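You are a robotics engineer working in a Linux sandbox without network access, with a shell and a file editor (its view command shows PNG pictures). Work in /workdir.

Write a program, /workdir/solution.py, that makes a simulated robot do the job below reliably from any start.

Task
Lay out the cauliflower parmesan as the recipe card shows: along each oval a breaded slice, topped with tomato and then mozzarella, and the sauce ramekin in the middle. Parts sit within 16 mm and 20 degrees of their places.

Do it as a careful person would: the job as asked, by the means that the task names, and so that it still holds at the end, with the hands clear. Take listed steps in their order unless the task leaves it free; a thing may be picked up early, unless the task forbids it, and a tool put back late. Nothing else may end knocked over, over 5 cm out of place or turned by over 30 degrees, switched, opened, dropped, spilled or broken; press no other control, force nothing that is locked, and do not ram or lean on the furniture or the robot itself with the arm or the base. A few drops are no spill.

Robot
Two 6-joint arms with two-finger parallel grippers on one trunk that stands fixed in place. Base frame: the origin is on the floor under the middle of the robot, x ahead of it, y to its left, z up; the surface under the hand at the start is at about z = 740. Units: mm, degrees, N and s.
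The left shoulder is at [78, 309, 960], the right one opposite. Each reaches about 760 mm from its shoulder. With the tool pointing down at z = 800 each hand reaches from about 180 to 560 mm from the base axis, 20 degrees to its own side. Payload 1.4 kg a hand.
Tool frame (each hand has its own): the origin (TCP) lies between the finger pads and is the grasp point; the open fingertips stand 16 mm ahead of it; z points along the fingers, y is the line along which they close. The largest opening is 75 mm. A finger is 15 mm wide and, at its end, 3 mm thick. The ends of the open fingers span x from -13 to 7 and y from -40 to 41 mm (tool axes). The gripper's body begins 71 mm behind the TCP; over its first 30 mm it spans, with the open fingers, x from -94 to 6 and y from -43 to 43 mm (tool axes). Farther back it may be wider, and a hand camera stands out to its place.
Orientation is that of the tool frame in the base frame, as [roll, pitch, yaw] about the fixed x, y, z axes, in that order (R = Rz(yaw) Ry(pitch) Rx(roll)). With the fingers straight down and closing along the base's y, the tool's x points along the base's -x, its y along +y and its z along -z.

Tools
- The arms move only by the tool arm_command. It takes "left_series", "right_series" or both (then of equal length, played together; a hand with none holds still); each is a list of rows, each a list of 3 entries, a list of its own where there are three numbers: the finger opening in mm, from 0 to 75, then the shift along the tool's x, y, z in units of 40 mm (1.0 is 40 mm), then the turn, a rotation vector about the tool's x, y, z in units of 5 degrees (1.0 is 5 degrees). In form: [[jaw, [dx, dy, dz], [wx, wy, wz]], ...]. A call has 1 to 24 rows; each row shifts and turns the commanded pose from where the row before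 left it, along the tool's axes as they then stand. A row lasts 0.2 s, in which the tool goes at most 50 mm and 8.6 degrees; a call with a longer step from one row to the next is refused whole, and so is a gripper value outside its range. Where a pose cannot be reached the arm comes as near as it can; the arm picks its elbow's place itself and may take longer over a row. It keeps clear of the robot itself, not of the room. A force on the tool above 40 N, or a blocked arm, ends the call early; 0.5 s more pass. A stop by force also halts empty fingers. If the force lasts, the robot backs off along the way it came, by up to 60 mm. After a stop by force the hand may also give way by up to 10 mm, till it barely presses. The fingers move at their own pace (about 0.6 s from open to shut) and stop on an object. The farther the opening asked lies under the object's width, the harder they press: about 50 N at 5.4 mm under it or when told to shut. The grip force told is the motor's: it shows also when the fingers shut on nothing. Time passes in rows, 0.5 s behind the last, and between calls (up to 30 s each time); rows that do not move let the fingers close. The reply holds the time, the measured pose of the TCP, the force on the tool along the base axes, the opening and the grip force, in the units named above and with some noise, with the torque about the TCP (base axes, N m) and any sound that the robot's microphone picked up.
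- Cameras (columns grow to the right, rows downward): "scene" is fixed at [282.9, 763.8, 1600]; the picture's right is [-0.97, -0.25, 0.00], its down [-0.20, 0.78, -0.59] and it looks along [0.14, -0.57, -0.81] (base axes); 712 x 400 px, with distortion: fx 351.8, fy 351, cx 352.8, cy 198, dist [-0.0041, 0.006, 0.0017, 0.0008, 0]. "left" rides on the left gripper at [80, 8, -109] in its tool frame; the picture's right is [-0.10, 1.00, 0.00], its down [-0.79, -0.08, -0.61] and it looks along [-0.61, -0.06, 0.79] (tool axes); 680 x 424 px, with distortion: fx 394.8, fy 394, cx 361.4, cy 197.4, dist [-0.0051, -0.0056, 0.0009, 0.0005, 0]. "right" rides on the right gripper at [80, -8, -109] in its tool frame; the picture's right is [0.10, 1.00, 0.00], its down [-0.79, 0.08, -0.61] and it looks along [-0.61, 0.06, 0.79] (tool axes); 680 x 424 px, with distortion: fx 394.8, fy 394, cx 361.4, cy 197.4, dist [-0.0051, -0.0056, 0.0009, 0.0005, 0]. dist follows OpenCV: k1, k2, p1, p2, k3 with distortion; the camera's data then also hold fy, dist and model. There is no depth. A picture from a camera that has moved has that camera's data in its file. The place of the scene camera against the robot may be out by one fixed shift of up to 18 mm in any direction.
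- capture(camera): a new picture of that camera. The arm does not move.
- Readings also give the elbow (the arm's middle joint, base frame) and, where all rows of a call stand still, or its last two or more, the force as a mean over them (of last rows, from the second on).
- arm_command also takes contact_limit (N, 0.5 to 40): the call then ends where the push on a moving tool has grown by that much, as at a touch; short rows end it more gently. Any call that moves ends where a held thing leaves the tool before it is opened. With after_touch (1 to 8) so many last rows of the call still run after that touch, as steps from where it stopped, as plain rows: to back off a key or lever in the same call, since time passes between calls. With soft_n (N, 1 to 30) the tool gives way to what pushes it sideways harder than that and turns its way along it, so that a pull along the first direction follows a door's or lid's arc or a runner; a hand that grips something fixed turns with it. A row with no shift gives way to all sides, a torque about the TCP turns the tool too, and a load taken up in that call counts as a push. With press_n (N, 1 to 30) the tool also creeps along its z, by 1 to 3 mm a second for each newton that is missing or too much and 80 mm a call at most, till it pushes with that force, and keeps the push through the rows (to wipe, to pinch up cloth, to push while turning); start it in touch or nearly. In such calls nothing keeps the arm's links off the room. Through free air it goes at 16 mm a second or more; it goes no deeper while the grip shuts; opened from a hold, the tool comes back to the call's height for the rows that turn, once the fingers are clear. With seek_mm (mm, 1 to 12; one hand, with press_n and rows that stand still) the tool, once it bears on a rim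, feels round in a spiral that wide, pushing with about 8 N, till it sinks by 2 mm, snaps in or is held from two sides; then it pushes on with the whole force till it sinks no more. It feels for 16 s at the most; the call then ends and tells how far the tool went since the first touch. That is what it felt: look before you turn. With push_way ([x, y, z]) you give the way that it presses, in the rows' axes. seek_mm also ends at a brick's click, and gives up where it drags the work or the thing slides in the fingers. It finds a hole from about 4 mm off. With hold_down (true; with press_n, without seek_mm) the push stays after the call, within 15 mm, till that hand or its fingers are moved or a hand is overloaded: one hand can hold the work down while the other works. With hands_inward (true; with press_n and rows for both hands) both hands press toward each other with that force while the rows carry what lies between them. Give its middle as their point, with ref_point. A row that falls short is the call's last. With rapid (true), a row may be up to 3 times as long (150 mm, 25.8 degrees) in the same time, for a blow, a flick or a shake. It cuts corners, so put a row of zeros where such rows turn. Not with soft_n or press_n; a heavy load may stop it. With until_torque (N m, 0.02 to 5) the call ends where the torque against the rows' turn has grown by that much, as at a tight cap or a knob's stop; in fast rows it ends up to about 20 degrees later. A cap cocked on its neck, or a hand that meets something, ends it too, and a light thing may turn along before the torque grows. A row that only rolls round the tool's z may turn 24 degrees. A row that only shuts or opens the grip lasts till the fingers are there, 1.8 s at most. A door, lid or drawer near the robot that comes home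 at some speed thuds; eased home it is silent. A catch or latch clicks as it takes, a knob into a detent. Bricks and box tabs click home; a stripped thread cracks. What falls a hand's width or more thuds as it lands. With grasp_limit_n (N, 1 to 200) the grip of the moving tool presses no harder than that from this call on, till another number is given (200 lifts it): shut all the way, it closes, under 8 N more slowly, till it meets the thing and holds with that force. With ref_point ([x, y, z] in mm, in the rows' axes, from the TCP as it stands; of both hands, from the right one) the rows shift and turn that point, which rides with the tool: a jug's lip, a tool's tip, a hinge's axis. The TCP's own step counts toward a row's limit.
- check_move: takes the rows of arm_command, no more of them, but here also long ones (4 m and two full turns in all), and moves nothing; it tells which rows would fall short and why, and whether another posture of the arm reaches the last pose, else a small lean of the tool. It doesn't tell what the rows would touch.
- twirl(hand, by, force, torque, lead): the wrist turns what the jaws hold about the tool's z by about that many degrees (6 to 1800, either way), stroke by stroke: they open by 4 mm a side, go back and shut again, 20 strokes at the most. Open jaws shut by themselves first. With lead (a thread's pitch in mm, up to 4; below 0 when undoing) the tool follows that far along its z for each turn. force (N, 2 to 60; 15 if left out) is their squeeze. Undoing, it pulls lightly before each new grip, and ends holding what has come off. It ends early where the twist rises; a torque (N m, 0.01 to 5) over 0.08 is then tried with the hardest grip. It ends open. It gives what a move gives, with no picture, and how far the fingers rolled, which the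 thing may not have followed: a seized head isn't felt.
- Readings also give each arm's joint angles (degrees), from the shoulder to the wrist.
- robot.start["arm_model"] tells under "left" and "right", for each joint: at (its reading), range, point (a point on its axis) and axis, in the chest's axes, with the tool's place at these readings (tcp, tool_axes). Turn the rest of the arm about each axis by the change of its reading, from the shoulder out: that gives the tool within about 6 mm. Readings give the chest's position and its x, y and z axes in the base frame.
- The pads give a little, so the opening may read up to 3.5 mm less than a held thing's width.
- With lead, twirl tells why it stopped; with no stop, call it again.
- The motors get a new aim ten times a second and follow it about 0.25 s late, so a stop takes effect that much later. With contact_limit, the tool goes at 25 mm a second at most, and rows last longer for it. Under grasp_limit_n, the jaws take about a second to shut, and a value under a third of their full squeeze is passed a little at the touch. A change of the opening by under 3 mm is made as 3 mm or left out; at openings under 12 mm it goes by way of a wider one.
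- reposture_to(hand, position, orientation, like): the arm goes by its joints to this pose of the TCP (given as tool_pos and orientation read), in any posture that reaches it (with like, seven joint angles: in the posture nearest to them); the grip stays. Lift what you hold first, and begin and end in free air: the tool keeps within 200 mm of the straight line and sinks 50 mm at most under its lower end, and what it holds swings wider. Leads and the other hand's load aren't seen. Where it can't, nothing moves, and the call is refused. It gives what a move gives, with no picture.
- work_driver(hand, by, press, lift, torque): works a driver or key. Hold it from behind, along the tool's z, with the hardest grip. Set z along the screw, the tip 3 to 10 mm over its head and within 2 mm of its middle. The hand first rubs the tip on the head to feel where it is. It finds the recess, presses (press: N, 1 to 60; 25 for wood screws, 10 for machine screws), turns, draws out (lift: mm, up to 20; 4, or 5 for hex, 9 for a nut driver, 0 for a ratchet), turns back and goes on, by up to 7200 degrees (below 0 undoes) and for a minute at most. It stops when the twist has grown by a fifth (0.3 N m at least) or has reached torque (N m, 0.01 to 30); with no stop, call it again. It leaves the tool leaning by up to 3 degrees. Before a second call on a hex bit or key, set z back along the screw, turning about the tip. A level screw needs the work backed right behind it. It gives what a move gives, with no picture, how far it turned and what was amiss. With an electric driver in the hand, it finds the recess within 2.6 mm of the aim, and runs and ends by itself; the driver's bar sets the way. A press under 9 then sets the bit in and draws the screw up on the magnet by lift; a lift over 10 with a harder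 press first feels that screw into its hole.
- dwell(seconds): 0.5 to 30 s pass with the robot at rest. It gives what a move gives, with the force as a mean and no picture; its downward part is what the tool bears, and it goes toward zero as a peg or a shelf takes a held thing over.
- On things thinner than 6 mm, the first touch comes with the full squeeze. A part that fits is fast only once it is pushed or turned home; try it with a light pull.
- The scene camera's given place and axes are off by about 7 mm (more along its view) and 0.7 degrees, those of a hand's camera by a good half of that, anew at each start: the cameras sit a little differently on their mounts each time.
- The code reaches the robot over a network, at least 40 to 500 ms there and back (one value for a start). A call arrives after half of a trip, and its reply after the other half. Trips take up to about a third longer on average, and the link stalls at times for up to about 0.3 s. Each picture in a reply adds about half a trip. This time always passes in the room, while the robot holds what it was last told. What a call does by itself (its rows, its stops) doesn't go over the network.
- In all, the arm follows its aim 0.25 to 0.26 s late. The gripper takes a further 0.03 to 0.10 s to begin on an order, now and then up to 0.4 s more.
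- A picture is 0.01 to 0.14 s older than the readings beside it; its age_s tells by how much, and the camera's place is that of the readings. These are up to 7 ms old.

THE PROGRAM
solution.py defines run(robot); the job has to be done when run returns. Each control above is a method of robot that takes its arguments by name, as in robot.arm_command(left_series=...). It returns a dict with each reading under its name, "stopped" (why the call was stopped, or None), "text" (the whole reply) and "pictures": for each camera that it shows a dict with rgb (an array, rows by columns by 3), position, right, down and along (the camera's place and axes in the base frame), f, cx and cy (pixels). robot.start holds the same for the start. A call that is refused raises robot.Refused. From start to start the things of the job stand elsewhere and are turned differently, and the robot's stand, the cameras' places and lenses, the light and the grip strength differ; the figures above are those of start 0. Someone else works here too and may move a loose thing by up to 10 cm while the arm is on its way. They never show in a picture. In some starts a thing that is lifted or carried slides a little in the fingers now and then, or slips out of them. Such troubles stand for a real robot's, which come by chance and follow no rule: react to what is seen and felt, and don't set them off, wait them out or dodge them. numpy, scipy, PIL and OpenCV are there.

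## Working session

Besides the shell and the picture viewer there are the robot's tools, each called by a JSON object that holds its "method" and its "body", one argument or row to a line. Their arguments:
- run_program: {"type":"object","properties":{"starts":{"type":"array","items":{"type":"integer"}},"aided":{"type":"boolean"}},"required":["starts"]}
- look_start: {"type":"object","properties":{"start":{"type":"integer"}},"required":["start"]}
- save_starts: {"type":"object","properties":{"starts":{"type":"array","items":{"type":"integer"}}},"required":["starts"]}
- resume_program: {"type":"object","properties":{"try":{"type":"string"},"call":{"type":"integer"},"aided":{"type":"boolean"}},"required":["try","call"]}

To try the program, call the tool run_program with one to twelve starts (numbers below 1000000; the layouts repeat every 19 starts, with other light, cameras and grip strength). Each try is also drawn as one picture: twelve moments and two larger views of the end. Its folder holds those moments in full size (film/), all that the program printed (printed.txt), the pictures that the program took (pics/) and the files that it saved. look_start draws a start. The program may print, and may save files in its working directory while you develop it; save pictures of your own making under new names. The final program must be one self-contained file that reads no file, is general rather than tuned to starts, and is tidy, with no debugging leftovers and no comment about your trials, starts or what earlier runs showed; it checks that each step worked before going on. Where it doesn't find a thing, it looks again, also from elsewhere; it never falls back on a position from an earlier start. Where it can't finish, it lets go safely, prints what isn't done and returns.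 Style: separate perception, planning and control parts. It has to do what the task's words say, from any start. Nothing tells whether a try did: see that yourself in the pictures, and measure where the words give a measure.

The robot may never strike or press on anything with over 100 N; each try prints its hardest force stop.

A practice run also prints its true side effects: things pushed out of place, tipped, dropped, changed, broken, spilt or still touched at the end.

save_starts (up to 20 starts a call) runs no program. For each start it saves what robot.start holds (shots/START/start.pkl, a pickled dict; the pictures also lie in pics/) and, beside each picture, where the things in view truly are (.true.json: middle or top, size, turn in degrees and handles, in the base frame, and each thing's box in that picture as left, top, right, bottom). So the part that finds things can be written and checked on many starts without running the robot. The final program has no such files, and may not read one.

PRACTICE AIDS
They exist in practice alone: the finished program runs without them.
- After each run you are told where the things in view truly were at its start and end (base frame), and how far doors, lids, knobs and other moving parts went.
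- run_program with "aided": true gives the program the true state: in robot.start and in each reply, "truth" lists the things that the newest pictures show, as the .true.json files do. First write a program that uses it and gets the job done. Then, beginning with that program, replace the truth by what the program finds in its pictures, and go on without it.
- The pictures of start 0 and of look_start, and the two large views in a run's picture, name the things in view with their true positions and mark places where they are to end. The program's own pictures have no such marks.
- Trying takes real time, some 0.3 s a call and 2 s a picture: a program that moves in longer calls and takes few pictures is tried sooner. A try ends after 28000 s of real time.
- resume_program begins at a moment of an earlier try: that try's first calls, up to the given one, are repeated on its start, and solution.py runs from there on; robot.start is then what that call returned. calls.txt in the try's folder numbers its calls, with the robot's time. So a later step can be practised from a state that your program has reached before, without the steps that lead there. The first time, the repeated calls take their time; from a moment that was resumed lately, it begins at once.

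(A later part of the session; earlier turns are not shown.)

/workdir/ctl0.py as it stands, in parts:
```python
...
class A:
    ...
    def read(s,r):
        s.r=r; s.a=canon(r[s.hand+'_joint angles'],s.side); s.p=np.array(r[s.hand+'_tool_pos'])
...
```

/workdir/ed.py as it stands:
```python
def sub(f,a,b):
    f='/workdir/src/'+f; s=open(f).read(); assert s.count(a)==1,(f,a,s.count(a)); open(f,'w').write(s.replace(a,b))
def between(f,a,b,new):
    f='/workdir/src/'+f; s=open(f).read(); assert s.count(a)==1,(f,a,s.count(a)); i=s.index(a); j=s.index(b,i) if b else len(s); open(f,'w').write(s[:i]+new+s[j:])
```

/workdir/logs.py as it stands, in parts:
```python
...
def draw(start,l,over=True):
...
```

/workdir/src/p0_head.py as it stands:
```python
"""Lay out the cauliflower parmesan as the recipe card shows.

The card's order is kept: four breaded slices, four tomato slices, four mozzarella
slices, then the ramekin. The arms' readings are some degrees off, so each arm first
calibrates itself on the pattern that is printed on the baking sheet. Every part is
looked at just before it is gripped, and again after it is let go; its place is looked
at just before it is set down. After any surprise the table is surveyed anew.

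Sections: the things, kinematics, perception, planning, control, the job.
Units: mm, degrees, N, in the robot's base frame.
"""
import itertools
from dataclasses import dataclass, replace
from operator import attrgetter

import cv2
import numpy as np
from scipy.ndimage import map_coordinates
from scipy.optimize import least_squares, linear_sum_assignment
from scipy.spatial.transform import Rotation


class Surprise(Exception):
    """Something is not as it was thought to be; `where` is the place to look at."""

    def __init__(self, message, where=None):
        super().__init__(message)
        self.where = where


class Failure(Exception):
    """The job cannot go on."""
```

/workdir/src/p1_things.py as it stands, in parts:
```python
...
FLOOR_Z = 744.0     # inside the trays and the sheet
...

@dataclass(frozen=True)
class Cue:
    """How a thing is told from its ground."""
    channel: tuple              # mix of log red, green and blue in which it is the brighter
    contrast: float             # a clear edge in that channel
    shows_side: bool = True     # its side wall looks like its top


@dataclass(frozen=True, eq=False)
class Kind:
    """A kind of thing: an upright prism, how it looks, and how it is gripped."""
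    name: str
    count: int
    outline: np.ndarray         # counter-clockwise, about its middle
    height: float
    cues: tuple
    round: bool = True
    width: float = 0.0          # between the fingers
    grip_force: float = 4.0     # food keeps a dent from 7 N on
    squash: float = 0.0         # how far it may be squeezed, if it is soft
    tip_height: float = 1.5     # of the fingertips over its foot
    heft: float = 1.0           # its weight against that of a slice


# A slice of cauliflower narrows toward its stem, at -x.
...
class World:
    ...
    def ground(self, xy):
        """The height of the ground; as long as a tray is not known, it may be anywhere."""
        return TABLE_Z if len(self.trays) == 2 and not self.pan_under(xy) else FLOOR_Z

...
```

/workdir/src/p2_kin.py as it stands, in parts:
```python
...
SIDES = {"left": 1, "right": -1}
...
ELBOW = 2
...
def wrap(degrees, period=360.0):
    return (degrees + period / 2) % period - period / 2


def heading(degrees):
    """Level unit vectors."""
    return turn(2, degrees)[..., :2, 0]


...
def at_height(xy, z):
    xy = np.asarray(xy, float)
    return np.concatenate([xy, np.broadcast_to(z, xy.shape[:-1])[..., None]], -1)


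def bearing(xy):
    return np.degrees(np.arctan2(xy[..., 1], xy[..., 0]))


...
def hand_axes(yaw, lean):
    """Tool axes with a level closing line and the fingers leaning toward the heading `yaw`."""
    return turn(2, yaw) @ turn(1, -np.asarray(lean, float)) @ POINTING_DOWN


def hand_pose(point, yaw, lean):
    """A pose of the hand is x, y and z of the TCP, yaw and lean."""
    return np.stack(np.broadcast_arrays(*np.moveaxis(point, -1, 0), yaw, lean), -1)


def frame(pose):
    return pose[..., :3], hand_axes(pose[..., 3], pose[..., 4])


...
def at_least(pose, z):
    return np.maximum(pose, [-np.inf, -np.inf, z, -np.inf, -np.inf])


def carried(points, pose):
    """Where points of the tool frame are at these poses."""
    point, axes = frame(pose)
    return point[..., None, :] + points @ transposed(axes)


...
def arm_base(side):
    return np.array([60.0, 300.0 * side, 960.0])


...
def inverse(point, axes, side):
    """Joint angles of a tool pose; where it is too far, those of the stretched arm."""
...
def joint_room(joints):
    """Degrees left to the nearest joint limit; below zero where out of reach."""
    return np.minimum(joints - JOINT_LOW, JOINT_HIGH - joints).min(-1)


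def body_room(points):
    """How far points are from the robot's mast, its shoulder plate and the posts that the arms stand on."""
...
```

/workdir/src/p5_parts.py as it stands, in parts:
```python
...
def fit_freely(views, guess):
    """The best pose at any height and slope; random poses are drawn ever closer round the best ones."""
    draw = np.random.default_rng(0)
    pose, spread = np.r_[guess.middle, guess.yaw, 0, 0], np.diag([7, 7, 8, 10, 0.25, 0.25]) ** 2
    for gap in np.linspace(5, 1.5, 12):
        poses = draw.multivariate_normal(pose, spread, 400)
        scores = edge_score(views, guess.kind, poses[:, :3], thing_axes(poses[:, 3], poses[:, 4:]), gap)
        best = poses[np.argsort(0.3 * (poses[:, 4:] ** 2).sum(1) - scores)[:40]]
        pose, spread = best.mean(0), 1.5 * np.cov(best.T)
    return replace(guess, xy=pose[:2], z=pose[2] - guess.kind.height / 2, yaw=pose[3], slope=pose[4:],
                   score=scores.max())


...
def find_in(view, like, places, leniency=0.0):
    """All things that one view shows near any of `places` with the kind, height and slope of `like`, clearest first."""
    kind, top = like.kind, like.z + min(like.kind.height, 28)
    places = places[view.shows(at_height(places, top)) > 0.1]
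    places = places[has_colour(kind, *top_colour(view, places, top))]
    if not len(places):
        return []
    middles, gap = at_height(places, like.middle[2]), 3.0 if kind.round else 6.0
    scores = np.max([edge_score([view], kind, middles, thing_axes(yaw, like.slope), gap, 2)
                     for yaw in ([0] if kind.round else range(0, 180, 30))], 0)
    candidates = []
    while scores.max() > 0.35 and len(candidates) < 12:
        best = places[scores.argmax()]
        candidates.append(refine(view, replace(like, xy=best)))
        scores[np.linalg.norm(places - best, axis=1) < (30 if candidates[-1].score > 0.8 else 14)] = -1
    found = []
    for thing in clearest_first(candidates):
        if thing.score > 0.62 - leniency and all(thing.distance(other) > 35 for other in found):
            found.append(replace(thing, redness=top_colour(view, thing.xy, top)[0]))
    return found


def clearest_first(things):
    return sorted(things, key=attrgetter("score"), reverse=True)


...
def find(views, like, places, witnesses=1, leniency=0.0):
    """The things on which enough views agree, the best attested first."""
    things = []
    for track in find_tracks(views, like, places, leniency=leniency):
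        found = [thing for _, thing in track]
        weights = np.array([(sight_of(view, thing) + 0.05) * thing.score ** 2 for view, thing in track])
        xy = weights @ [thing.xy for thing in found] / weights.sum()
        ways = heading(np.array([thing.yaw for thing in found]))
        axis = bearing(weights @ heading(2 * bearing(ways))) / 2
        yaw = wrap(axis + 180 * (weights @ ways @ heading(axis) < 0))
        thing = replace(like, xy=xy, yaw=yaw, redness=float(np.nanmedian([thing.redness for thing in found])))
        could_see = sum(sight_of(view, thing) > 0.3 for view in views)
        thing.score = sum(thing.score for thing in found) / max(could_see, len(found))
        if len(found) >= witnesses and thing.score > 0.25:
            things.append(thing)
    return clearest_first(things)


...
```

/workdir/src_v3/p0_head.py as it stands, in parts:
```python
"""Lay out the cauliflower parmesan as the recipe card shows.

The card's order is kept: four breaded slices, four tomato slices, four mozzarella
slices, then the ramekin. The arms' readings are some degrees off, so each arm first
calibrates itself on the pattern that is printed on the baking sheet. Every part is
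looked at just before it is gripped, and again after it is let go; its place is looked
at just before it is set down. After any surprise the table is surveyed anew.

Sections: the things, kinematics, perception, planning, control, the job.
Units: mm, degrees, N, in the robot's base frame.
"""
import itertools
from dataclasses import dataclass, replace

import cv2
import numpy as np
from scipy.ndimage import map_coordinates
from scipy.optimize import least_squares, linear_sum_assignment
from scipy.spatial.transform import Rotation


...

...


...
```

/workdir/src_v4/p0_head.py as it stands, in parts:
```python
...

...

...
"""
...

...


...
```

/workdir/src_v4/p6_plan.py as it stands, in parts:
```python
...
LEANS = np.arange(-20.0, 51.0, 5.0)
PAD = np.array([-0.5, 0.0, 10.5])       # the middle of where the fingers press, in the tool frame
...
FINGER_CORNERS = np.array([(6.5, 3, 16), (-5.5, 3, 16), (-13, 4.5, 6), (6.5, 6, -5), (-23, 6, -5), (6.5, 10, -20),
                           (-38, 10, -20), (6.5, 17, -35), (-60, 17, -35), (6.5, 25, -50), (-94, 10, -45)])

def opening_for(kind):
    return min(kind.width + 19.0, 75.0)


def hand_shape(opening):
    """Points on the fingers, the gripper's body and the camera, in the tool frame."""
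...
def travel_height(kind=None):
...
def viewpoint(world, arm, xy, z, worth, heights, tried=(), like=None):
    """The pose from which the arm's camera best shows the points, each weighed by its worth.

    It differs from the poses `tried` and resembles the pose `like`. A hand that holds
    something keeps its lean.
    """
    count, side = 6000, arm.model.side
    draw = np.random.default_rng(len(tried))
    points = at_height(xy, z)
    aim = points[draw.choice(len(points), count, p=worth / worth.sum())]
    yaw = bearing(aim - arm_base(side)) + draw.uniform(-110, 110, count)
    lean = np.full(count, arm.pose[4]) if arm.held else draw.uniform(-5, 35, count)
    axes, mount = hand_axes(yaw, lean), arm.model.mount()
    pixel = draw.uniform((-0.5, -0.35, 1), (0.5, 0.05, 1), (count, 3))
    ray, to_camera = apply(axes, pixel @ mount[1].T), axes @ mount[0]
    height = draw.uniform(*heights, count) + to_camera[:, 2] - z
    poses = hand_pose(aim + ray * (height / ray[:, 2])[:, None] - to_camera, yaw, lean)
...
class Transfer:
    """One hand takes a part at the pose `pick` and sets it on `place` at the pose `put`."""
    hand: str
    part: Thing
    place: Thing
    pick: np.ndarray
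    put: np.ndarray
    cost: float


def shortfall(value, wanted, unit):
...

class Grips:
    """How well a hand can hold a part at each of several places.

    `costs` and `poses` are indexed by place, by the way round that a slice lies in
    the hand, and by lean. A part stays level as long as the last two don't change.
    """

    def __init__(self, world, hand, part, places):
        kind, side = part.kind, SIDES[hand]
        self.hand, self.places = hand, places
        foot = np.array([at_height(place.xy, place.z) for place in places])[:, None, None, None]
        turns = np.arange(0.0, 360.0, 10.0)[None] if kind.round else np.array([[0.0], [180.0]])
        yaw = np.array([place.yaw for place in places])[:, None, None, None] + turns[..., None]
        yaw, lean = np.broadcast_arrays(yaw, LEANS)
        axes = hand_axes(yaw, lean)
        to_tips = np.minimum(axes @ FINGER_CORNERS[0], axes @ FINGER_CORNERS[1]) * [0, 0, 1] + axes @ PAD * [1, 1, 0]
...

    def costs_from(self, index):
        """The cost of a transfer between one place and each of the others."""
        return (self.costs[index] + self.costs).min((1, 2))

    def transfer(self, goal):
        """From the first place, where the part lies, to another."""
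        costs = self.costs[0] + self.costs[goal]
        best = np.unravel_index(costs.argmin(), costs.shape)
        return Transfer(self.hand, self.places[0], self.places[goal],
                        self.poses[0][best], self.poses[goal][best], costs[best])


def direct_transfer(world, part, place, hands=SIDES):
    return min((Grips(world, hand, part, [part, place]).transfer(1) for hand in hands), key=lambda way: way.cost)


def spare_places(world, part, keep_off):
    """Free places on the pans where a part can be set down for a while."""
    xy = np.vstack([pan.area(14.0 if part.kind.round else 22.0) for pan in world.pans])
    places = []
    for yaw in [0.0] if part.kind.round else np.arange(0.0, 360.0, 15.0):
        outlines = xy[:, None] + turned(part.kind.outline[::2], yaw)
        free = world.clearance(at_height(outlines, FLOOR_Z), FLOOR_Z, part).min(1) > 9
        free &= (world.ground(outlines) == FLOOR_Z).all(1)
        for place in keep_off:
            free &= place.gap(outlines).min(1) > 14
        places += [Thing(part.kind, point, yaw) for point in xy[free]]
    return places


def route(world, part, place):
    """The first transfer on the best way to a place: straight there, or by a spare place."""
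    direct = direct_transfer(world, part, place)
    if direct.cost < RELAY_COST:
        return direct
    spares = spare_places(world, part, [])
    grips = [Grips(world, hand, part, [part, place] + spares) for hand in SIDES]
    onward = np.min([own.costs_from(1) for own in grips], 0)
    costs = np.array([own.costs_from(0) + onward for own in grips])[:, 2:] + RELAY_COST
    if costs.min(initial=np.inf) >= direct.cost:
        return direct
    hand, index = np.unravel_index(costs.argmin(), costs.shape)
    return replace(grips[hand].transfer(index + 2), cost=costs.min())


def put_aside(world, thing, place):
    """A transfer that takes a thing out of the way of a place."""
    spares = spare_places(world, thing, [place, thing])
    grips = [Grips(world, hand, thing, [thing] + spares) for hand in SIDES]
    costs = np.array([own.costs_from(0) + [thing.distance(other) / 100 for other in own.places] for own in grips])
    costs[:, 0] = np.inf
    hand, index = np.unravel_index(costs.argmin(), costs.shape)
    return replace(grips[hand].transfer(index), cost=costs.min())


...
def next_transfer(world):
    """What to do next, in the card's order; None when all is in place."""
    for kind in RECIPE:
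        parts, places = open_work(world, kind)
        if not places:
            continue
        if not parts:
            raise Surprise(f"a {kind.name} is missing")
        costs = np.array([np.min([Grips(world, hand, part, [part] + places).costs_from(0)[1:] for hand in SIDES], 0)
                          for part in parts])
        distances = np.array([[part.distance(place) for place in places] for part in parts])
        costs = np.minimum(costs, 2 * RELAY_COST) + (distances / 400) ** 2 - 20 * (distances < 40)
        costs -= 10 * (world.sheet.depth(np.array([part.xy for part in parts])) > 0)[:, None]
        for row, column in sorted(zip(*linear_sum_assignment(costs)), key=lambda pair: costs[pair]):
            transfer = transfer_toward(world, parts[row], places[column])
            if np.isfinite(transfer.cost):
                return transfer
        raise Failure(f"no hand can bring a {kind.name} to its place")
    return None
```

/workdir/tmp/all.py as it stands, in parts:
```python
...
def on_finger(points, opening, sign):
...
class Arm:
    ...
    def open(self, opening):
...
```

```bash
cd /workdir && cat src/p3_view.py src/p4_sheet.py
```

```text
# ======================================================================================
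# Perception: pictures
# ======================================================================================

# The edge that a finger shows to its camera, as (x, outward from the opening, z) in the tool frame.
FINGER_EDGE = np.array([(6.5, 16.9, -35), (6.5, 8.1, -15), (6.5, 5.4, -3), (5.7, 2.85, 16),
                        (5.7, 0.2, 16), (-5.5, 0, 16), (-23, 0.1, -5), (-38, 1.5, -20)])
FINGER_ROOT = np.array([(-60, 2, -40), (-20, 2, -75), (6.5, 27, -75), (6.5, 25, -50)])
PALM = np.array([(8, -62, -62), (8, 62, -62), (8, 62, -100), (8, -62, -100)])


def on_finger(points, opening, sign):
    return points * [1, sign, 1] + [0, sign * opening / 2, 0]


def sample(image, pixels):
    """Bilinear look-up at any array of (column, row); NaN outside the picture."""
    return map_coordinates(image, [pixels[..., 1], pixels[..., 0]], order=1, cval=np.nan)


class Lens:
    def __init__(self, picture):
        self.focal = np.array([picture["f"], picture.get("fy", picture["f"])])
        self.middle = np.array([picture["cx"], picture["cy"]])
        self.distortion = np.array(picture.get("dist", np.zeros(5)))
        self.shape = np.shape(picture["rgb"])[:2]

    def project(self, points, position, axes):
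        local = (points - position) @ axes
        depth = np.maximum(local[..., 2], 1.0)
        x, y = local[..., 0] / depth, local[..., 1] / depth
        k1, k2, p1, p2, k3 = self.distortion
        r2 = np.minimum(x * x + y * y, 2.0)
        gain = 1 + r2 * (k1 + r2 * (k2 + r2 * k3))
        xy = np.clip(x * y, -1, 1)
        bent = np.stack([x * gain + 2 * p1 * xy + p2 * (r2 + 2 * np.minimum(x * x, 2)),
                         y * gain + 2 * p2 * xy + p1 * (r2 + 2 * np.minimum(y * y, 2))], -1)
        return bent * self.focal + self.middle

    def normals(self, points, tangents, position, axes):
        """Pixels of the points of a curve, and the curve's unit normals in the picture."""
        pixels = self.project(points, position, axes)
        along = self.project(points + 0.2 * tangents, position, axes) - pixels
        along /= np.linalg.norm(along, axis=-1, keepdims=True) + 1e-9
        return pixels, np.stack([-along[..., 1], along[..., 0]], -1)

    def hidden(self, mount, opening, load):
        """1 at the pixels that the gripper and its load (points in the tool frame) cover, else 0."""
        mask = np.zeros(self.shape, np.uint8)
        finger = np.vstack([FINGER_EDGE, FINGER_ROOT])
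        for shape in (on_finger(finger, opening, 1), on_finger(finger, opening, -1), PALM, load):
            if shape is not None:
                corners = np.round(np.clip(self.project(shape, *mount), -3000, 3000)).astype(np.int32)
                cv2.fillPoly(mask, [cv2.convexHull(corners) if shape is load else corners], 1)
        return cv2.dilate(mask, np.ones((9, 9), np.uint8)).astype(np.float32)


def plainness(offsets):
    """From 0 to 1: how well a camera shows what lies at these offsets from it; near and steep is best."""
    distance = np.linalg.norm(offsets, axis=-1)
    return np.clip((-offsets[..., 2] / distance - 0.3) / 0.5, 0, 1) * np.clip((720 - distance) / 500, 0, 1) ** 0.5


class View:
    """A hand camera's picture, with the arm's state. What the gripper hides is NaN in all channels."""

    def __init__(self, picture, model, drive, opening, load=None):
        self.model, self.drive, self.opening, self.load = model, drive, opening, load
        self.lens = Lens(picture)
        self.joints = model.joints_at(picture)
        self.rgb = np.asarray(picture["rgb"])
        self.logs = np.log(cv2.GaussianBlur(self.rgb.astype(np.float32), (0, 0), 0.9) + 8)
        self.refresh()

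    def refresh(self):
        """Take over the newest calibration."""
        self.position, self.axes = self.model.camera(self.joints, self.drive)
        self.hidden = self.lens.hidden(self.model.mount(), self.opening, self.load)
        self.channels = {}

    def project(self, points):
        return self.lens.project(points, self.position, self.axes)

    def channel(self, weights):
        """A mix of the logarithms of red, green and blue; a step in it is the same in sun and shade."""
        if weights not in self.channels:
            self.channels[weights] = np.where(self.hidden > 0, np.nan, self.logs @ np.float32(weights))
        return self.channels[weights]

    def shows(self, points):
        """How plainly it shows these points; 0 where it doesn't."""
        return (sample(self.hidden, self.project(points)) < 0.5) * plainness(points - self.position)

    def behind(self, points, things):
        """Which points are covered by any of the things."""
        covered = np.zeros(len(points), bool)
        for thing in things:
            for z in np.linspace(thing.z, thing.top, 3):
                share = (z - points[:, 2:]) / (self.position[2] - points[:, 2:])
                crossing = points + share * (self.position - points)
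                covered |= (share[:, 0] >= 0) & (thing.gap(crossing[:, :2]) < 1)
        return covered


def locate_fingers(views):
    """Where the TCP lies in the camera's frame, from the fingers' edges in views of a bright ground."""
    view = views[-1]
    bright = np.mean([v.rgb.max(2) / np.percentile(v.rgb.max(2), 90) for v in views], 0)
    bright = np.log(cv2.GaussianBlur(bright, (0, 0), 0.8) + 0.12)
    position, axes = view.model.given_mount
    points, tangents = [], []
    for sign in (1, -1):
        corners = on_finger(FINGER_EDGE, view.opening, sign)
        for start, end, count in zip(corners, corners[1:], (6, 6, 8, 4, 4, 8, 4)):
            points += [start + (end - start) * (k + 1) / (count + 1) for k in range(count)]
            tangents += [sign * (end - start) / np.linalg.norm(end - start)] * count
    points, tangents = np.array(points), np.array(tangents)

    _, outward = view.lens.normals(points, tangents, position, axes)
    shifts = np.array(list(itertools.product(range(-12, 13), range(-12, 13), range(-12, 13, 2)))) @ axes.T
    pixels = view.lens.project(points - shifts[:, None], position, axes)
    contrast = sample(bright, pixels + 2.5 * outward) - sample(bright, pixels - 2.5 * outward)
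    shift = shifts[np.tanh(contrast / 0.6).mean(1).argmax()]

    for reach in (5, 3, 3):
        pixels, outward = view.lens.normals(points, tangents, position + shift, axes)
        steps = np.arange(-reach - 1, reach + 1.01, 0.25)
        profile = np.exp(sample(bright, pixels[:, None] + steps[:, None] * outward[:, None]))
        slope = profile[:, 8:] - profile[:, :-8]
        weight = np.clip(slope - 0.6 * slope.max(1, keepdims=True), 0, None) + 1e-9
        edges = pixels + (weight @ steps[4:-4] / weight.sum(1))[:, None] * outward

        def misfit(trial):
            return ((view.lens.project(points, position + trial, axes) - edges) * outward).sum(1)

        fit = least_squares(misfit, shift, loss="cauchy", f_scale=0.7)
        shift = fit.x
    return -axes.T @ (position + shift) if np.mean(np.abs(fit.fun) < 1) > 0.7 else None


# ======================================================================================
# Perception: the sheet's pattern, and calibration on it
# ======================================================================================

def pattern_lines(count=60):
    """Points and tangents of the lines printed on the sheet, in its own frame."""
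    around = heading(np.arange(count) * 360.0 / count)
    rings = [(centre, OVAL_AXES) for centre in OVAL_CENTRES] + [((0, 0), (CIRCLE_RADIUS,) * 2)]
    points = np.vstack([centre + around * axes for centre, axes in rings])
    tangents = np.vstack([turned(around, 90) * axes for _, axes in rings])
    return points, tangents / np.linalg.norm(tangents, axis=1, keepdims=True)


PATTERN, PATTERN_TANGENTS = pattern_lines()


@dataclass
class Sighting:
    """A camera's pose in the sheet's frame, and how firmly the picture fixes it."""
    model: ArmModel
    joints: np.ndarray
    drive: np.ndarray
    position: np.ndarray
    axes: np.ndarray
    firmness: np.ndarray
    count: int
    share: float
    stay: int = 0

    def sheet(self, near_yaw):
        """The sheet's pose by the arm's present calibration."""
        position, axes = self.model.camera(self.joints, self.drive)
        to_base = axes @ self.axes.T
        yaw = near_yaw + wrap(bearing(to_base[:2, 0]) - near_yaw)
        return Pan(SHEET_SIZE, (position - to_base @ self.position)[:2], yaw)


# How far the camera may be from where it is thought to be, in the sheet's frame: shift and turn.
UNCALIBRATED, CALIBRATED = np.array([15, 15, 15, 3, 3, 3.0]), np.array([6, 6, 2, 0.3, 0.3, 1.5])


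def fit_pattern(view, sheet, slack, things=()):
    """Fit the camera's pose to the printed lines, beginning where `sheet` would show them."""
    green = view.channel((0, 1, 0))
    to_sheet = turn(2, -sheet.yaw)
    first = to_sheet @ (view.position - at_height(sheet.xy, FLOOR_Z)), to_sheet @ view.axes
    keep = ~view.behind(at_height(sheet.place(PATTERN), FLOOR_Z), things)
    points, tangents = at_height(PATTERN[keep], 0.0), at_height(PATTERN_TANGENTS[keep], 0.0)
    change = np.zeros(6)

    def pose(trial):
        return first[0] + trial[:3], from_vector(trial[3:]) @ first[1]

    for reach, scale in ((14, 4.0), (10, 2.5), (6, 1.5), (4, 0.8), (3, 0.5)):
        pixels, normals = view.lens.normals(points, tangents, *pose(change))
        steps = np.arange(-reach - 4, reach + 4.01, 0.5)
        profile = sample(green, pixels[:, None] + steps[:, None] * normals[:, None])
        depth = np.nan_to_num(np.minimum(profile[:, :-16], profile[:, 16:]) - profile[:, 8:-8], nan=-1.0)
        steps = steps[8:-8]
        liking = np.minimum(depth, 0.3) + 0.1 * depth - 0.1 * np.abs(steps) / reach
        best = steps[liking.argmax(1)]
        near = np.where(np.abs(steps - best[:, None]) <= 2.5, depth, -1.0)
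        weight = np.clip(near - 0.5 * near.max(1, keepdims=True), 0, None) + 1e-9
        found = near.max(1) > 0.07
        if found.sum() < 20:
            return None
        lines = (pixels + (weight @ steps / weight.sum(1))[:, None] * normals)[found]

        def misfit(trial):
            return ((view.lens.project(points[found], *pose(trial)) - lines) * normals[found]).sum(1)

        for _ in range(4):
            error = misfit(change)
            slope = np.column_stack([(misfit(change + 0.01 * unit) - error) / 0.01 for unit in np.eye(6)])
            trust = 1 / (scale ** 2 + error ** 2) ** 2 * scale ** 2
            firmness = 0.3 * slope.T @ (trust[:, None] * slope)
            prior = np.diag(1 / slack ** 2)
            change -= np.linalg.solve(firmness + prior, 0.3 * slope.T @ (trust * error) + prior @ change)

    count = int((np.abs(misfit(change)) < 1).sum())
    in_sight = np.isfinite(profile).all(1).sum()
    return Sighting(view.model, view.joints, view.drive, *pose(change), firmness, count, count / max(in_sight, 1))


def sheet_guesses(view, around, half, yaws, count=4):
    """The sheet's poses whose pattern best matches thin dark lines on a light ground."""
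    step = 3.0
    green = np.nan_to_num(view.channel((0, 1, 0)), nan=0.0)
    ground = cv2.morphologyEx(green, cv2.MORPH_CLOSE, cv2.getStructuringElement(cv2.MORPH_ELLIPSE, (9, 9)))
    light = (ground > np.percentile(green[view.hidden == 0], 95) - 1.1) & (view.hidden == 0)
    lines = cv2.GaussianBlur(np.clip((ground - green - 0.06) / 0.15, 0, 1) * light, (0, 0), 1.5)
    places = around + grid(half + 160, half + 160, step)
    places = places.reshape(round(len(places) ** 0.5), -1, 2)
    from_above = np.nan_to_num(sample(lines.astype(np.float32), view.project(at_height(places, FLOOR_Z))))
    from_above = cv2.GaussianBlur(from_above, (0, 0), 1.3) - cv2.GaussianBlur(from_above, (0, 0), 4.0)
    guesses = []
    for yaw, scale in itertools.product(yaws, (0.92, 1.0, 1.08)):
        stencil = np.zeros((121, 121), np.float32)
        np.add.at(stencil, tuple(np.round(turned(PATTERN, yaw) * scale / step).astype(int).T[::-1] + 60), 1)
        match = cv2.filter2D(from_above, -1, stencil, borderType=cv2.BORDER_CONSTANT)
        best = np.unravel_index(match.argmax(), match.shape)
        guesses.append((match[best], Pan(SHEET_SIZE, places[best], yaw)))
    return [sheet for _, sheet in sorted(guesses, key=lambda guess: -guess[0])[:count]]


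def best_sighting(view, guesses, slack, things=(), least=50):
    """The fit that finds most of the lines, if it finds enough of them."""
    fits = [fit_pattern(view, sheet, slack, things) for sheet in guesses]
    good = [fit for fit in fits if fit and fit.count >= least and fit.share > 0.65]
    return max(good, key=lambda fit: fit.count, default=None)


class Calibration:
    """Fits both arms' errors and the sheet's pose to all sightings of the pattern.

    The time between two moves of the sheet is a stay; each stay has a pose of its own.
    Landmarks, things seen from several sides, carry the fit to where the sheet is not.
    """

    NOISE = np.diag([0.7, 0.7, 0.7, 0.13, 0.13, 0.13]) ** 2
    MOVED = 30.0

    def __init__(self, models):
        self.models = list(models)
        self.sightings, self.stays, self.fingers, self.landmarks = [], [], {}, []

    @property
    def sheet(self):
        return Pan(SHEET_SIZE, self.stays[-1][:2], self.stays[-1][2]) if self.stays else None

    def count(self, model):
        return sum(sighting.model is model for sighting in self.sightings)

    def add_fingers(self, model, tcp_in_camera):
        self.fingers[model] = tcp_in_camera
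        self._adopt(self._solve(self.sightings, self.stays))

    def add_landmarks(self, tracks):
        """Each track is one round thing, as a list of the views of one arm with what they found."""
        for track in tracks:
            z = track[0][1].z + track[0][1].kind.height / 2
            rows = [(view.joints, view.drive, (at_height(found.xy, z) - view.position) @ view.axes)
                    for view, found in track]
            self.landmarks.append((track[0][0].model, z, *(np.array(column) for column in zip(*rows))))
        self._adopt(self._solve(self.sightings, self.stays))

    def add(self, sighting):
        seen = sighting.sheet(self.stays[-1][2] if self.stays else -45.0)
        sightings = self.sightings + [sighting]
        sighting.stay = len(self.stays)
        fit = self._solve(sightings, self.stays + [np.r_[seen.xy, seen.yaw]])
        if self.stays:
            sighting.stay -= 1
            unmoved = self._solve(sightings, self.stays)
            if 2 * (unmoved.cost - fit.cost) < self.MOVED:
                fit = unmoved
            else:
                sighting.stay += 1
        self.sightings = sightings
        self._adopt(fit)

    def _adopt(self, fit):
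        errors, stays = self._split(fit.x)
        for model, own in zip(self.models, errors):
            model.errors = own
        self.stays = list(stays)

    def _split(self, unknowns):
        size = len(self.models) * len(ArmModel.USUAL)
        return unknowns[:size].reshape(len(self.models), -1), unknowns[size:].reshape(-1, 3)

    def _whitener(self, firmness):
        values, vectors = np.linalg.eigh(np.linalg.solve(np.eye(6) + firmness @ self.NOISE, firmness))
        return (vectors * np.sqrt(np.clip(values, 0, None))).T

    def _solve(self, sightings, stays):
        groups = []
        for model in self.models:
            rows = [(s.joints, s.drive, s.position, s.axes, self._whitener(s.firmness), s.stay)
                    for s in sightings if s.model is model]
            groups.append([np.array(column) for column in zip(*rows)])

        def misfit(unknowns):
            all_errors, poses = self._split(unknowns)
            parts = []
            for model, errors, group in zip(self.models, all_errors, groups):
                parts.append((errors - model.USUAL) / model.SPREAD)
                if model in self.fingers:
                    shift, axes = model.mount(errors)
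                    parts.append((-axes.T @ shift - self.fingers[model]) / [0.3, 0.3, 0.6])
                if group:
                    joints, drive, seen_position, seen_axes, whitener, stay = group
                    position, axes = model.camera(joints, drive, errors)
                    to_sheet = turn(2, -poses[stay, 2])
                    shift = apply(to_sheet, position - at_height(poses[stay, :2], FLOOR_Z)) - seen_position
                    spin = to_vector(to_sheet @ axes @ transposed(seen_axes))
                    parts.append(apply(whitener, np.hstack([shift, spin])).ravel())
            for model, z, joints, drive, rays in self.landmarks:
                position, axes = model.camera(joints, drive, all_errors[self.models.index(model)])
                rays = apply(axes, rays)
                reach = (z - position[:, 2:]) / rays[:, 2:]
                xy = position[:, :2] + reach * rays[:, :2]
                parts.append(((xy - xy.mean(0)) * plainness(rays)[:, None]).ravel())
            return np.concatenate(parts)

        begin = np.concatenate([model.errors for model in self.models] + list(stays))
        return least_squares(misfit, begin, loss="soft_l1", f_scale=3.0, max_nfev=12, ftol=1e-4, x_scale="jac")
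```

```bash
cd /workdir && cat src/drop.py build.py logs.py ev.py t7.py t38.py ed.py
```

```text
# ---------------------------------------------------------------- development logging
import pickle, time, traceback
np.set_printoptions(precision=1, suppress=True, linewidth=200)
LOG = []
_T0 = time.process_time()


class _Robot:
    def __init__(self, robot):
        self._robot, self.start, self.Refused, self.n, self.t = robot, robot.start, robot.Refused, 0, 0

    def __getattr__(self, name):
        def call(**kw):
            reply = getattr(self._robot, name)(**kw)
            self.n += 1
            self.t = reply.get("time_s", self.t)
            rec = {k: v for k, v in reply.items() if k != "pictures"}
            LOG.append(("call", self.n, name, {k: v for k, v in kw.items() if "series" not in k}, rec))
            if reply.get("stopped") or any("reach" in k for k in reply):
                print("   #%d STOP" % self.n, (reply.get("stopped") or "")[:90], [reply[k][:80] for k in reply if "reach" in k])
            if name == "capture":
                self.picture = reply["pictures"][kw["camera"]]
                self.truth = reply.get("truth")
            return reply
        return call


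def _wrap(cls, name, after):
    old = getattr(cls, name)
    def new(self, *a, **k):
        r = old(self, *a, **k)
        after(self, r, *a, **k)
        return r
    setattr(cls, name, new)


def _view(arm, v):
    pic = dict(arm.robot.picture)
    pic["rgb"] = cv2.imencode(".jpg", np.asarray(pic["rgb"]), [cv2.IMWRITE_JPEG_QUALITY, 96, cv2.IMWRITE_JPEG_SAMPLING_FACTOR, cv2.IMWRITE_JPEG_SAMPLING_FACTOR_444])[1]
    LOG.append(("view", arm.robot.n, dict(t=arm.robot.t, hand=arm.hand, pic=pic, drive=v.drive, opening=v.opening, load=v.load, errors=arm.model.errors.copy(), truth=arm.robot.truth, pose=arm.pose, world=_world(_COOK[0].world))))


def _world(w):
    return dict(sheet=w.sheet and (w.sheet.xy.copy(), w.sheet.yaw), trays=[(t.xy.copy(), t.yaw) for t in w.trays], things=[(t.kind.name, t.xy.copy(), t.yaw, t.z) for t in w.things])


def _show(w):
    print("   sheet", w.sheet.xy, round(w.sheet.yaw, 1), "trays", [(t.xy, round(t.yaw)) for t in w.trays])
    print("   " + " ".join("%s(%.0f,%.0f,%.0f%s)%.2f" % (t.kind.name[0], *t.xy, t.z, "" if t.kind.round else ",%.0f,r%.2f" % (t.yaw, t.redness), t.score) for t in w.things))


_COOK = []
_wrap(Arm, "view", _view)
def _mv(arm, kind, goal):
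    LOG.append(("move", arm.robot.n, dict(hand=arm.hand, kind=kind, goal=goal, pose=arm.pose, joints=arm.joints, command=arm.command, learnt=arm.learnt, held=arm.held and arm.held.kind.name)))
_wrap(Arm, "travel", lambda arm, r, pose: _mv(arm, "go", at_least(pose, travel_height(arm.held and arm.held.kind))[:3]))
_wrap(Arm, "shift", lambda arm, r, point, step: _mv(arm, "shift", point))
_wrap(Arm, "nudge", lambda arm, r, gap: _mv(arm, "nudge", gap))
_wrap(Arm, "set_down", lambda arm, r, point: print("   #%d down" % arm.robot.n, point, "gap", r, "w", arm.opening, arm.squeeze))
_wrap(Arm, "grip", lambda arm, r, part: print("   #%d grip" % arm.robot.n, arm.opening, arm.squeeze))
_wrap(Calibration, "add", lambda c, r, s: print("   sighting", s.model.hand, s.count, "%.2f" % s.share, s.stay, c.stays[-1]) if s.share < .85 or s.stay or c.count(s.model) == 1 else None)
_wrap(Scout, "calibrate", lambda s, r: [print("   calibrated #%d" % a.robot.n, a.model.errors, "cpu %.0f" % (time.process_time() - _T0)) for a in s.arms.values()])
_wrap(Scout, "take_stock", lambda s, r, *a: _show(s.world))
_old_confirm = Scout.confirm
def _confirm(s, arm, thing, like):
    xy, yaw, n = thing.xy.copy(), thing.yaw, sum(l[0] == "view" for l in LOG)
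    _old_confirm(s, arm, thing, like)
    print("   #%d confirm" % arm.robot.n, thing.xy - xy, "" if thing.kind.round else round(wrap(thing.yaw - yaw), 1), "views", sum(l[0] == "view" for l in LOG) - n)
Scout.confirm = _confirm
_wrap(Scout, "last_look", lambda s, r, arm, part: print("   #%d look" % arm.robot.n, r))
_wrap(World, "move", lambda w, r, pan, moved: None)
_old_place = Scout.confirm_place
def _place(s, arm, place, like):
    n = sum(l[0] == "view" for l in LOG)
    r = _old_place(s, arm, place, like)
    print("   #%d place" % arm.robot.n, r.xy - place.xy, round(r.yaw - place.yaw, 1), "views", sum(l[0] == "view" for l in LOG) - n)
    return r
Scout.confirm_place = _place
_old_carry = Cook.carry_out
def _carry(c, t):
    print("#%d %s %s %s -> %s cost %.1f" % (c.arms["left"].robot.n, t.hand, t.part.kind.name, t.part.xy, t.place.xy, t.cost))
    _old_carry(c, t)
Cook.carry_out = _carry
_old_survey = Scout.survey
def _survey(s, where=None):
    print("#%d survey" % s.arms["left"].robot.n, where)
    _old_survey(s, where)
Scout.survey = _survey
_wrap(Cook, "__init__", lambda c, r, robot: _COOK.append(c))
_run = run


def run(robot):
    import io, contextlib
    robot, out = _Robot(robot), io.StringIO()
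    try:
        with contextlib.redirect_stdout(out):
            _run(robot)
    except Exception:
        out.write(traceback.format_exc())
    finally:
        open("trace.txt", "w").write(out.getvalue())
        print("\n".join(l for l in out.getvalue().splitlines() if not l.startswith(("   ", "#"))))
        print("calls", robot.n, "time", robot.t, "cpu", round(time.process_time() - _T0))
        start = dict(robot.start)
        pickle.dump((start, LOG), open("log.pkl", "wb"))


# fault injection: let the part fall somewhere on the way
_rng = np.random.default_rng(0)
_old_play = Arm._play
_state = dict(armed=None, n=0)
_old_grip = Arm.grip
def _grip(arm, part):
    _old_grip(arm, part)
    if _state["n"] == 0:
        _state["rng"] = np.random.default_rng(int(abs(arm.robot.start["left_tool_pos"][0] * 10 + arm.robot.start["right_tool_pos"][1] * 1000)))
    _state["n"] += 1
    r = _state["rng"]
    _state["armed"] = r.uniform(0.15, 1) if part.kind is not RAMEKIN and r.random() < 0.4 and _state.setdefault("drops", 0) < 6 else None
Arm.grip = _grip
def _play(arm, rows, command, rest=2, **o):
    if arm.held and _state["armed"] and len(rows) > 8 and arm.pose[2] > 810:
        k = int(len(rows) * _state["armed"]); _state["armed"] = None; _state["drops"] += 1
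        z = [[0, 0, 0], [0, 0, 0]]
        rows = rows[:k] + [[min(arm.opening + 7, 75)] + z] * 3 + rows[k:]
        print("DROP", arm.held.kind.name, arm.robot.n)
    return _old_play(arm, rows, command, rest, **o)
Arm._play = _play
import glob,sys
src=''.join(open(f).read() for f in sorted(glob.glob('/workdir/src/p*.py')))
if len(sys.argv)>1: src+=open('/workdir/src/'+sys.argv[1]+'.py').read()
open('/workdir/solution.py','w').write(src); compile(src,'s','exec'); print(len(src.splitlines()),'lines')
from lib import *
from tools_view import montage
def load(run):
    d=glob.glob(f'/workdir/runs/{run}*')[0] if not run.startswith('/') else run
    return pickle.load(open(d+'/log.pkl','rb'))
def mkview(start,d,errors=None):
    m=ArmModel(d['hand'],start); m.errors=np.r_[d['errors'],0][:17] if errors is None else errors
    pic=dict(d['pic']); pic['rgb']=cv2.imdecode(pic['rgb'],1)
    return View(pic,m,d['drive'],d['opening'],d['load'])
KN={k.name:k for k in (SLICE,RAW_SLICE,TOMATO,MOZZARELLA,RAMEKIN)}
def mkworld(w):
    W=World(); W.sheet=w['sheet'] and Pan(SHEET_SIZE,*w['sheet']); W.trays=[Pan(TRAY_SIZE,*t) for t in w['trays']]
    W.things=[Thing(KN[n],xy,yaw,z) for n,xy,yaw,z in w['things']]; return W
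def draw(start,l,over=True):
    v=mkview(start,l[2]); im=v.rgb[...,::-1].copy(); W=mkworld(l[2]['world'])
    if over:
        for t in W.things:
            for q in v.project(at_height(t.outline,t.top)): 
                if abs(q).max()<2000: cv2.circle(im,tuple(np.round(q).astype(int)),1,(255,0,0),-1)
        if W.sheet:
            for q in v.project(at_height(W.sheet.place(PATTERN[::3]),744)):
                if abs(q).max()<2000: cv2.circle(im,tuple(np.round(q).astype(int)),1,(0,160,0),-1)
    cv2.putText(im,'#%d %s'%(l[1],l[2]['hand']),(5,415),0,.7,(0,255,255),2); return im
def show(run,lo,hi=None,cols=3,over=True,scale=1,out='tmp/a.png'):
    start,L=load(run); ns=lo if hi is None else range(lo,hi+1)
    ims=[draw(start,l,over) for l in L if l[0]=='view' and l[1] in ns]; montage(ims,min(cols,len(ims)),out,scale); print(len(ims),'views')
def calls(run,lo,hi):
    start,L=load(run)
    for l in L:
        if l[0]=='call' and lo<=l[1]<=hi and l[2]!='capture':
            r=l[4]; print(l[1],l[2],l[3] if l[2]=='arm_command' else '',r.get('time_s'),[(r.get(h+'_tool_pos'),r.get(h+'_grip_width'),r.get(h+'_finger_force')) for h in SIDES if r.get(h+'_tool_pos',[0,0,0])[2]<900],r.get('stopped') or '',r.get('sound',''))
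def moves(run,lo,hi):
    start,L=load(run)
    for l in L:
        if l[0]=='move' and lo<=l[1]<=hi:
            d=l[2]; print(l[1],d['hand'][0],d['kind'],d['goal'].round(1),'pose',d['pose'].round(1),'j',d['joints'].round(1),'lead',(d['command']-d['joints']).round(1))
from logs import *
import re
def judge(T):
    S=[t for t in T if t['name'][:5]=='lined'][0]; S=Pan(SHEET_SIZE,np.array(S['centre'][:2]),S['yaw']); out=[]
    for nm,z in (('bread',753),('tomat',767),('vegan',778),('sauce',762)):
        P=S.place(OVAL_CENTRES) if nm!='sauce' else [S.xy]; TT=[t for t in T if t['name'][:5]==nm]
        e=[min([np.linalg.norm(p-t['centre'][:2])+99*(abs(t['centre'][2]-z)>2 or t['tilt']>5) for t in TT]+[999]) for p in P]
        out.append('%s %.1f'%(nm[0],max(e)))
        if nm=='bread': out.append('yaw %.0f%s'%(max(abs(wrap(t['yaw']-S.yaw,180)) for t in TT),'' if np.ptp([abs(wrap(t['yaw']-S.yaw))>90 for t in TT]*np.ones(1))==0 else ' FLIP'))
    return ' '.join(out)
for d in sorted(sum((glob.glob(f'runs/{r}*') for r in sys.argv[1:]),[])):
    start,L=pickle.load(open(d+'/log.pkl','rb')); V=[l for l in L if l[0]=='view']
    last=max(l[1] for l in L if l[0]=='move' and l[2]['held']); T={}
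    for l in V:
        if l[1]>last and l[2]['truth']:
            for t in l[2]['truth']: T[(t['name'],tuple(np.round(np.array(t['centre'])/6)))]=t
    tr=open(d+'/trace.txt').read(); F=max(np.linalg.norm(l[4][h+'_force']) for l in L if l[0]=='call' and l[2]!='capture' for h in SIDES)
    print(d[5:],judge(list(T.values())) if T else '','| picks',len(re.findall(r'#\d+ grip',tr)),'views',len(V),'maxF %.0f'%F,'sounds',{l[4]['sound'] for l in L if l[0]=='call' and l[4].get('sound')} or '')
from lib import *
import json
def world_of(st):
    T={}
    for f in glob.glob(f'shots/{st}/**/*.true.json',recursive=True):
        d=json.load(open(f)); d=d if isinstance(d,list) else d.get('things',d)
        for t in d: T[(t['name'],tuple(t['centre']))]=t
    w=World(); K={'bread':SLICE,'unbre':RAW_SLICE,'tomat':TOMATO,'vegan':MOZZARELLA,'sauce':RAMEKIN}; w.card=None
    for t in T.values():
        c=np.array(t['centre'][:2]); n=t['name']
        if n[:5] in K: w.things.append(Thing(K[n[:5]],c,t['yaw']))
        elif 'tray' in n: w.trays.append(Pan(TRAY_SIZE,c,t['yaw']+90))
        elif 'sheet' in n: w.sheet=Pan(SHEET_SIZE,c,wrap(t['yaw']+45,180)-45)
        elif 'card' in n: w.card=t
    return w
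if __name__=='__main__':
  for st in map(int,sys.argv[1:]):
    w=world_of(st); t0=time.time(); out=[]
    try:
        for i in range(40):
            m=next_transfer(w)
            if m is None: break
            out.append('%s%s%d:%.0f'%(m.part.kind.name[0],m.hand[0].upper(),m.pick[4],m.cost)+('' if any(misplacement(m.place,p)<.1 for p in places_for(w,m.part.kind)) else '*'))
            m.part.lies_at(m.place)
    except Exception as e: out.append(repr(e))
    print(st,len(w.things),len(w.trays),'%.0fs'%(time.time()-t0),' '.join(out),[int(wrap(t.yaw-w.sheet.yaw)) for t in w.of_kind(SLICE)],flush=True)
from logs import *
cases=[('018_start21',range(667,682),TOMATO),('018_start21',range(296,317),TOMATO),('020_start44',range(196,211),SLICE),('020_start46',range(318,331),TOMATO),('020_start46',range(340,359),TOMATO),('020_start46',range(444,455),MOZZARELLA),('020_start46',range(526,540),MOZZARELLA),('020_start46',range(526,580),MOZZARELLA),('020_start46',range(648,670),MOZZARELLA),('020_start44',range(186,200),SLICE),('020_start45',range(480,502),TOMATO)]
for run,rng,kind in cases:
    start,L=load(run); V=[l for l in L if l[0]=='view' and l[1] in rng and l[2]['load'] is None]
    W=mkworld(V[0][2]['world']); TS=[t for l in V for t in l[2]['truth'] if t['name'][:5]=='lined'][0]
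    def tr(c): return np.r_[W.sheet.xy+turned(np.array(c[:2])-TS['centre'][:2],wrap(W.sheet.yaw-TS['yaw'],180)),c[2]-kind.height/2]
    nm={TOMATO:'tomat',SLICE:'bread',MOZZARELLA:'vegan'}[kind]
    T={tuple(t['centre']):t for l in V for t in l[2]['truth'] if t['name'][:5]==nm}.values()
    t=max(T,key=lambda t:t['tilt']*10+min([np.linalg.norm(tr(t['centre'])[:2]-o.xy) for o in W.of_kind(kind)]+[300]))
    c=tr(t['centre']); W.things=[o for o in W.things if o.kind is not kind or np.linalg.norm(o.xy-c[:2])>20]
    views=[mkview(start,l[2]) for l in V]; print(run,rng,'truth foot',c.round(),t['tilt'],len(views),'views')
    P=np.round(c[:2])+grid(170,170,4); t0=time.time()
    def new(F): return [f for f in F if all(f.distance(o)>30 or abs(f.z-o.z)>6 for o in W.of_kind(kind,RAW_SLICE))]
    print('   lying',[((f.xy-c[:2]).round(),round(f.score,2)) for f in new(find_lying(W,views,kind,P))])
    for f in new(find_fallen(W,views,kind,P))[:4]: print('   fallen',(f.xy-c[:2]).round(),round(f.z),np.degrees(np.linalg.norm(f.slope)).round(),bearing(np.array(f.slope)).round(),round(f.score,2))
    print('   %.1fs'%(time.time()-t0))
def sub(f,a,b):
    f='/workdir/src/'+f; s=open(f).read(); assert s.count(a)==1,(f,a,s.count(a)); open(f,'w').write(s.replace(a,b))
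def between(f,a,b,new):
    f='/workdir/src/'+f; s=open(f).read(); assert s.count(a)==1,(f,a,s.count(a)); i=s.index(a); j=s.index(b,i) if b else len(s); open(f,'w').write(s[:i]+new+s[j:])
```

```bash
cd /workdir && cat > e50.py <<'EOF'
from ed import *
# ---- head / perception
sub('p0_head.py','''

class Surprise(Exception):''','''
CHANCE = np.random.default_rng(0)


class Surprise(Exception):''')
sub('p5_parts.py','''    draw = np.random.default_rng(0)
''','')
sub('p5_parts.py','poses = draw.multivariate_normal','poses = CHANCE.multivariate_normal')
sub('p5_parts.py','''    found = []
    for thing in clearest_first(candidates):
        if thing.score > 0.62 - leniency and all(''','''    found, least = [], 0.62 - max(leniency, 0.15 * np.any(like.slope))
    for thing in clearest_first(candidates):
        if thing.score > least and all(''')
sub('p5_parts.py','''        thing = replace(like, xy=xy, yaw=yaw, redness=float(np.nanmedian([thing.redness for thing in found])))
''','''        redness = [thing.redness for thing in found if np.isfinite(thing.redness)] or [like.redness]
        thing = replace(like, xy=xy, yaw=yaw, redness=float(np.median(redness)))
''')
# ---- planning
sub('p6_plan.py','''def opening_for(kind):
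    return min(kind.width + 19.0, 75.0)


''','''@dataclass(frozen=True)
class Hold:
    """A way to take a part. All but the plain one are for parts that have fallen into cramped places."""
    along: float = 0.0      # from a slice's middle
    higher: float = 0.0
    margin: float = 19.0    # by which the fingers open wider than the part

    @property
    def cost(self):
        return (self.along / 11) ** 2 + (self.higher / 2.2) ** 2 + (19 - self.margin) / 3

    def width(self, kind):
        return kind.width + 0.55 * min(self.along, 0)

    def opening(self, kind):
        return min(self.width(kind) + self.margin, 75.0)


def holds_for(kind):
    shifts = ([0], [0, 3]) if kind.round else ([0, -22, 22], [0, 4, 8])
    return [Hold(*way) for way in itertools.product(*shifts, [19, 10])]


''')
sub('p6_plan.py','''    draw = np.random.default_rng(len(tried))
''','')
s=open('src/p6_plan.py').read().replace('draw.','CHANCE.'); open('src/p6_plan.py','w').write(s)
sub('p6_plan.py','''    put: np.ndarray
    cost: float
''','''    put: np.ndarray
    opening: float
    cost: float
''')
between('p6_plan.py','class Grips:','    def costs_from','''def hand_costs(world, side, part, poses, level, hold):
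    """How awkward these poses are for a hand that has a part whose foot is at `level`."""
    kind = part.kind
    over = at_least(poses, travel_height(kind))
    low, high = inverse(*frame(poses), side), inverse(*frame(over), side)
    high[..., ELBOW] = low[..., ELBOW]
    room = np.minimum(joint_room(low), joint_room(high))
    costs, fits = np.full(room.shape, np.inf), room > 3
    poses, level = poses[fits], np.broadcast_to(level, fits.shape)[fits][:, None]

    closing = [on_finger(FINGER_CORNERS[:2], hold.width(kind) + more, sign) for more in (-2, 6) for sign in (1, -1)]
    shape = np.vstack([hand_shape(hold.opening(kind))] + closing)
    points = carried(shape, poses)
    clearance = world.clearance(points, level, part).min(-1)
    leeway = world.leeway(points).min(-1)
    off_body = np.minimum(body_room(points), body_room(carried(shape, over[fits]))).min(-1)
    roll = wrap(poses[:, 3] - bearing(poses[:, :3] - arm_base(side)))
    costs[fits] = (shortfall(room[fits], 14, 7) + shortfall(clearance, 9, 3) + shortfall(off_body, 10, 5)
                   + np.maximum(-leeway, 0) / 10 + ((poses[:, 4] - 5) / 28) ** 2 + (roll / 180) ** 2
                   + np.where((clearance < -6) | (off_body < -6), np.inf, 0))
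    return costs


def grip_poses(world, side, part, places, hold):
    """Poses of a hand that has a part at these places, and their costs; by place, way round, turn and lean.

    The fingers reach down to the lower side of a part that leans, but they rather take it by its level sides.
    A grip that has been tried costs more.
    """
    kind = part.kind
    xy, z, yaw, slope = (np.array([getattr(place, name) for place in places], float)[:, None, None, None]
                         for name in ("xy", "z", "yaw", "slope"))
    along = hold.along * heading(yaw)
    turns = np.arange(0.0, 360.0, 10.0)[None] if kind.round else np.array([[0.0], [180.0]])
    yaw, lean = np.broadcast_arrays(yaw + turns[..., None], LEANS)
    axes = hand_axes(yaw, lean)
    cant = np.abs((slope * axes[..., :2, 1]).sum(-1))
    level = np.maximum(z + (slope * along).sum(-1) - cant * kind.width / 2, np.minimum(z, FLOOR_Z))
    tips = at_height(np.broadcast_to(xy + along, level.shape + (2,)), level + kind.tip_height + hold.higher)
    to_tips = np.minimum(axes @ FINGER_CORNERS[0], axes @ FINGER_CORNERS[1]) * [0, 0, 1] + axes @ PAD * [1, 1, 0]
    poses = hand_pose(tips - to_tips, yaw, lean)
    costs = hand_costs(world, side, part, poses, level, hold) + (cant / 0.15) ** 2
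    for tried in world.grips_tried:
        offset = (poses[0, ..., :3] - tried[:3]) / [14, 14, 6]
        costs[0] += 3 * np.exp(-(offset ** 2).sum(-1) - (wrap(yaw[0] - tried[3], 180) / 25) ** 2)
    costs[0] += hold.cost
    return poses, costs


class Grips:
    """How well a hand can hold a part where it lies, and at each of several other places.

    `costs` and `poses` are indexed by place, by the way round that a slice lies in
    the hand, and by lean. A part stays level as long as the last two don't change.
    """

    def __init__(self, world, hand, part, others):
        self.hand, self.places = hand, [part] + others
        hold = min(holds_for(part.kind), key=lambda hold: grip_poses(world, SIDES[hand], part, [part], hold)[1].min())
        poses, costs = grip_poses(world, SIDES[hand], part, self.places, hold)
        best = costs.argmin(2)[:, :, None]
        self.costs = np.take_along_axis(costs, best, 2)[:, :, 0]
        self.poses = np.take_along_axis(poses, best[..., None], 2)[:, :, 0]
        self.opening = hold.opening(part.kind)

''')
sub('p6_plan.py','self.poses[0][best], self.poses[goal][best], costs[best])','self.poses[0][best], self.poses[goal][best], self.opening, costs[best])')
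sub('p6_plan.py','Grips(world, hand, part, [part, place]).transfer(1)','Grips(world, hand, part, [place]).transfer(1)')
sub('p6_plan.py','''        free &= (world.ground(outlines) == FLOOR_Z).all(1)
''','')
sub('p6_plan.py','[part, place] + spares)','[place] + spares)')
sub('p6_plan.py','thing, [thing] + spares)','thing, spares)')
sub('p6_plan.py','part, [part] + places)','part, places)')
EOF
python e50.py && cat lib.py && cp -r src_v4 /tmp/v4 && python t7.py 0 1 2 3 4 5 2>&1 | cut -c1-250
```

```text
import glob,pickle,sys,time
src=''.join(open(f).read() for f in sorted(glob.glob('/workdir/src/p*.py')))
open('/workdir/tmp/all.py','w').write(src)
exec(compile(src,'/workdir/tmp/all.py','exec'))
np.set_printoptions(precision=2,suppress=True,linewidth=190)
0 13 2 4s bL0:0 bL15:0 bL15:1 bL-10:3 tR20:1 tL25:1 tL30:2 tR40:3 mL15:0 mR20:1 mR40:3 mL40:3 sL25:1 [0, 0, 0, 0]
1 13 2 5s bL5:0 bL5:0 bL-20:2 bL-20:2 tL5:0 tR15:0 tR-10:1 tR-20:2 mR15:0 mL15:0 mR-10:2 mR-20:3 sL5:0 [0, 0, 0, 0]
2 13 2 4s bL15:0 bL10:0 bL5:0 bL40:4 tL15:0 tL10:0 tR35:2 tL35:2 mL5:0 mL25:1 mL25:1 mR35:2 sL35:2 [0, 0, 0, 0]
3 13 2 4s bL5:0 bL5:0 bL5:0 bL10:0 tR10:0 tR5:0 tR25:1 tL35:2 mR5:0 mR10:0 mL20:1 mR25:1 sL10:0 [0, 0, 0, 0]
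4 13 2 4s bL5:0 bL5:0 bL-10:1 bL25:1 tR5:0 tR25:1 tR25:1 tL30:2 mR5:0 mL20:1 mR25:1 mR25:2 sL15:0 [0, 0, 0, 0]
5 14 1 11s bL0:0 bL5:0 bL0:1 bL5:5* bL-5:1 tL5:0 tR15:1 tL5:1 tR35:10 mL5:0 mL15:0 mL15:1 mR35:10 sL5:0 [0, 0, 0, 0]
```

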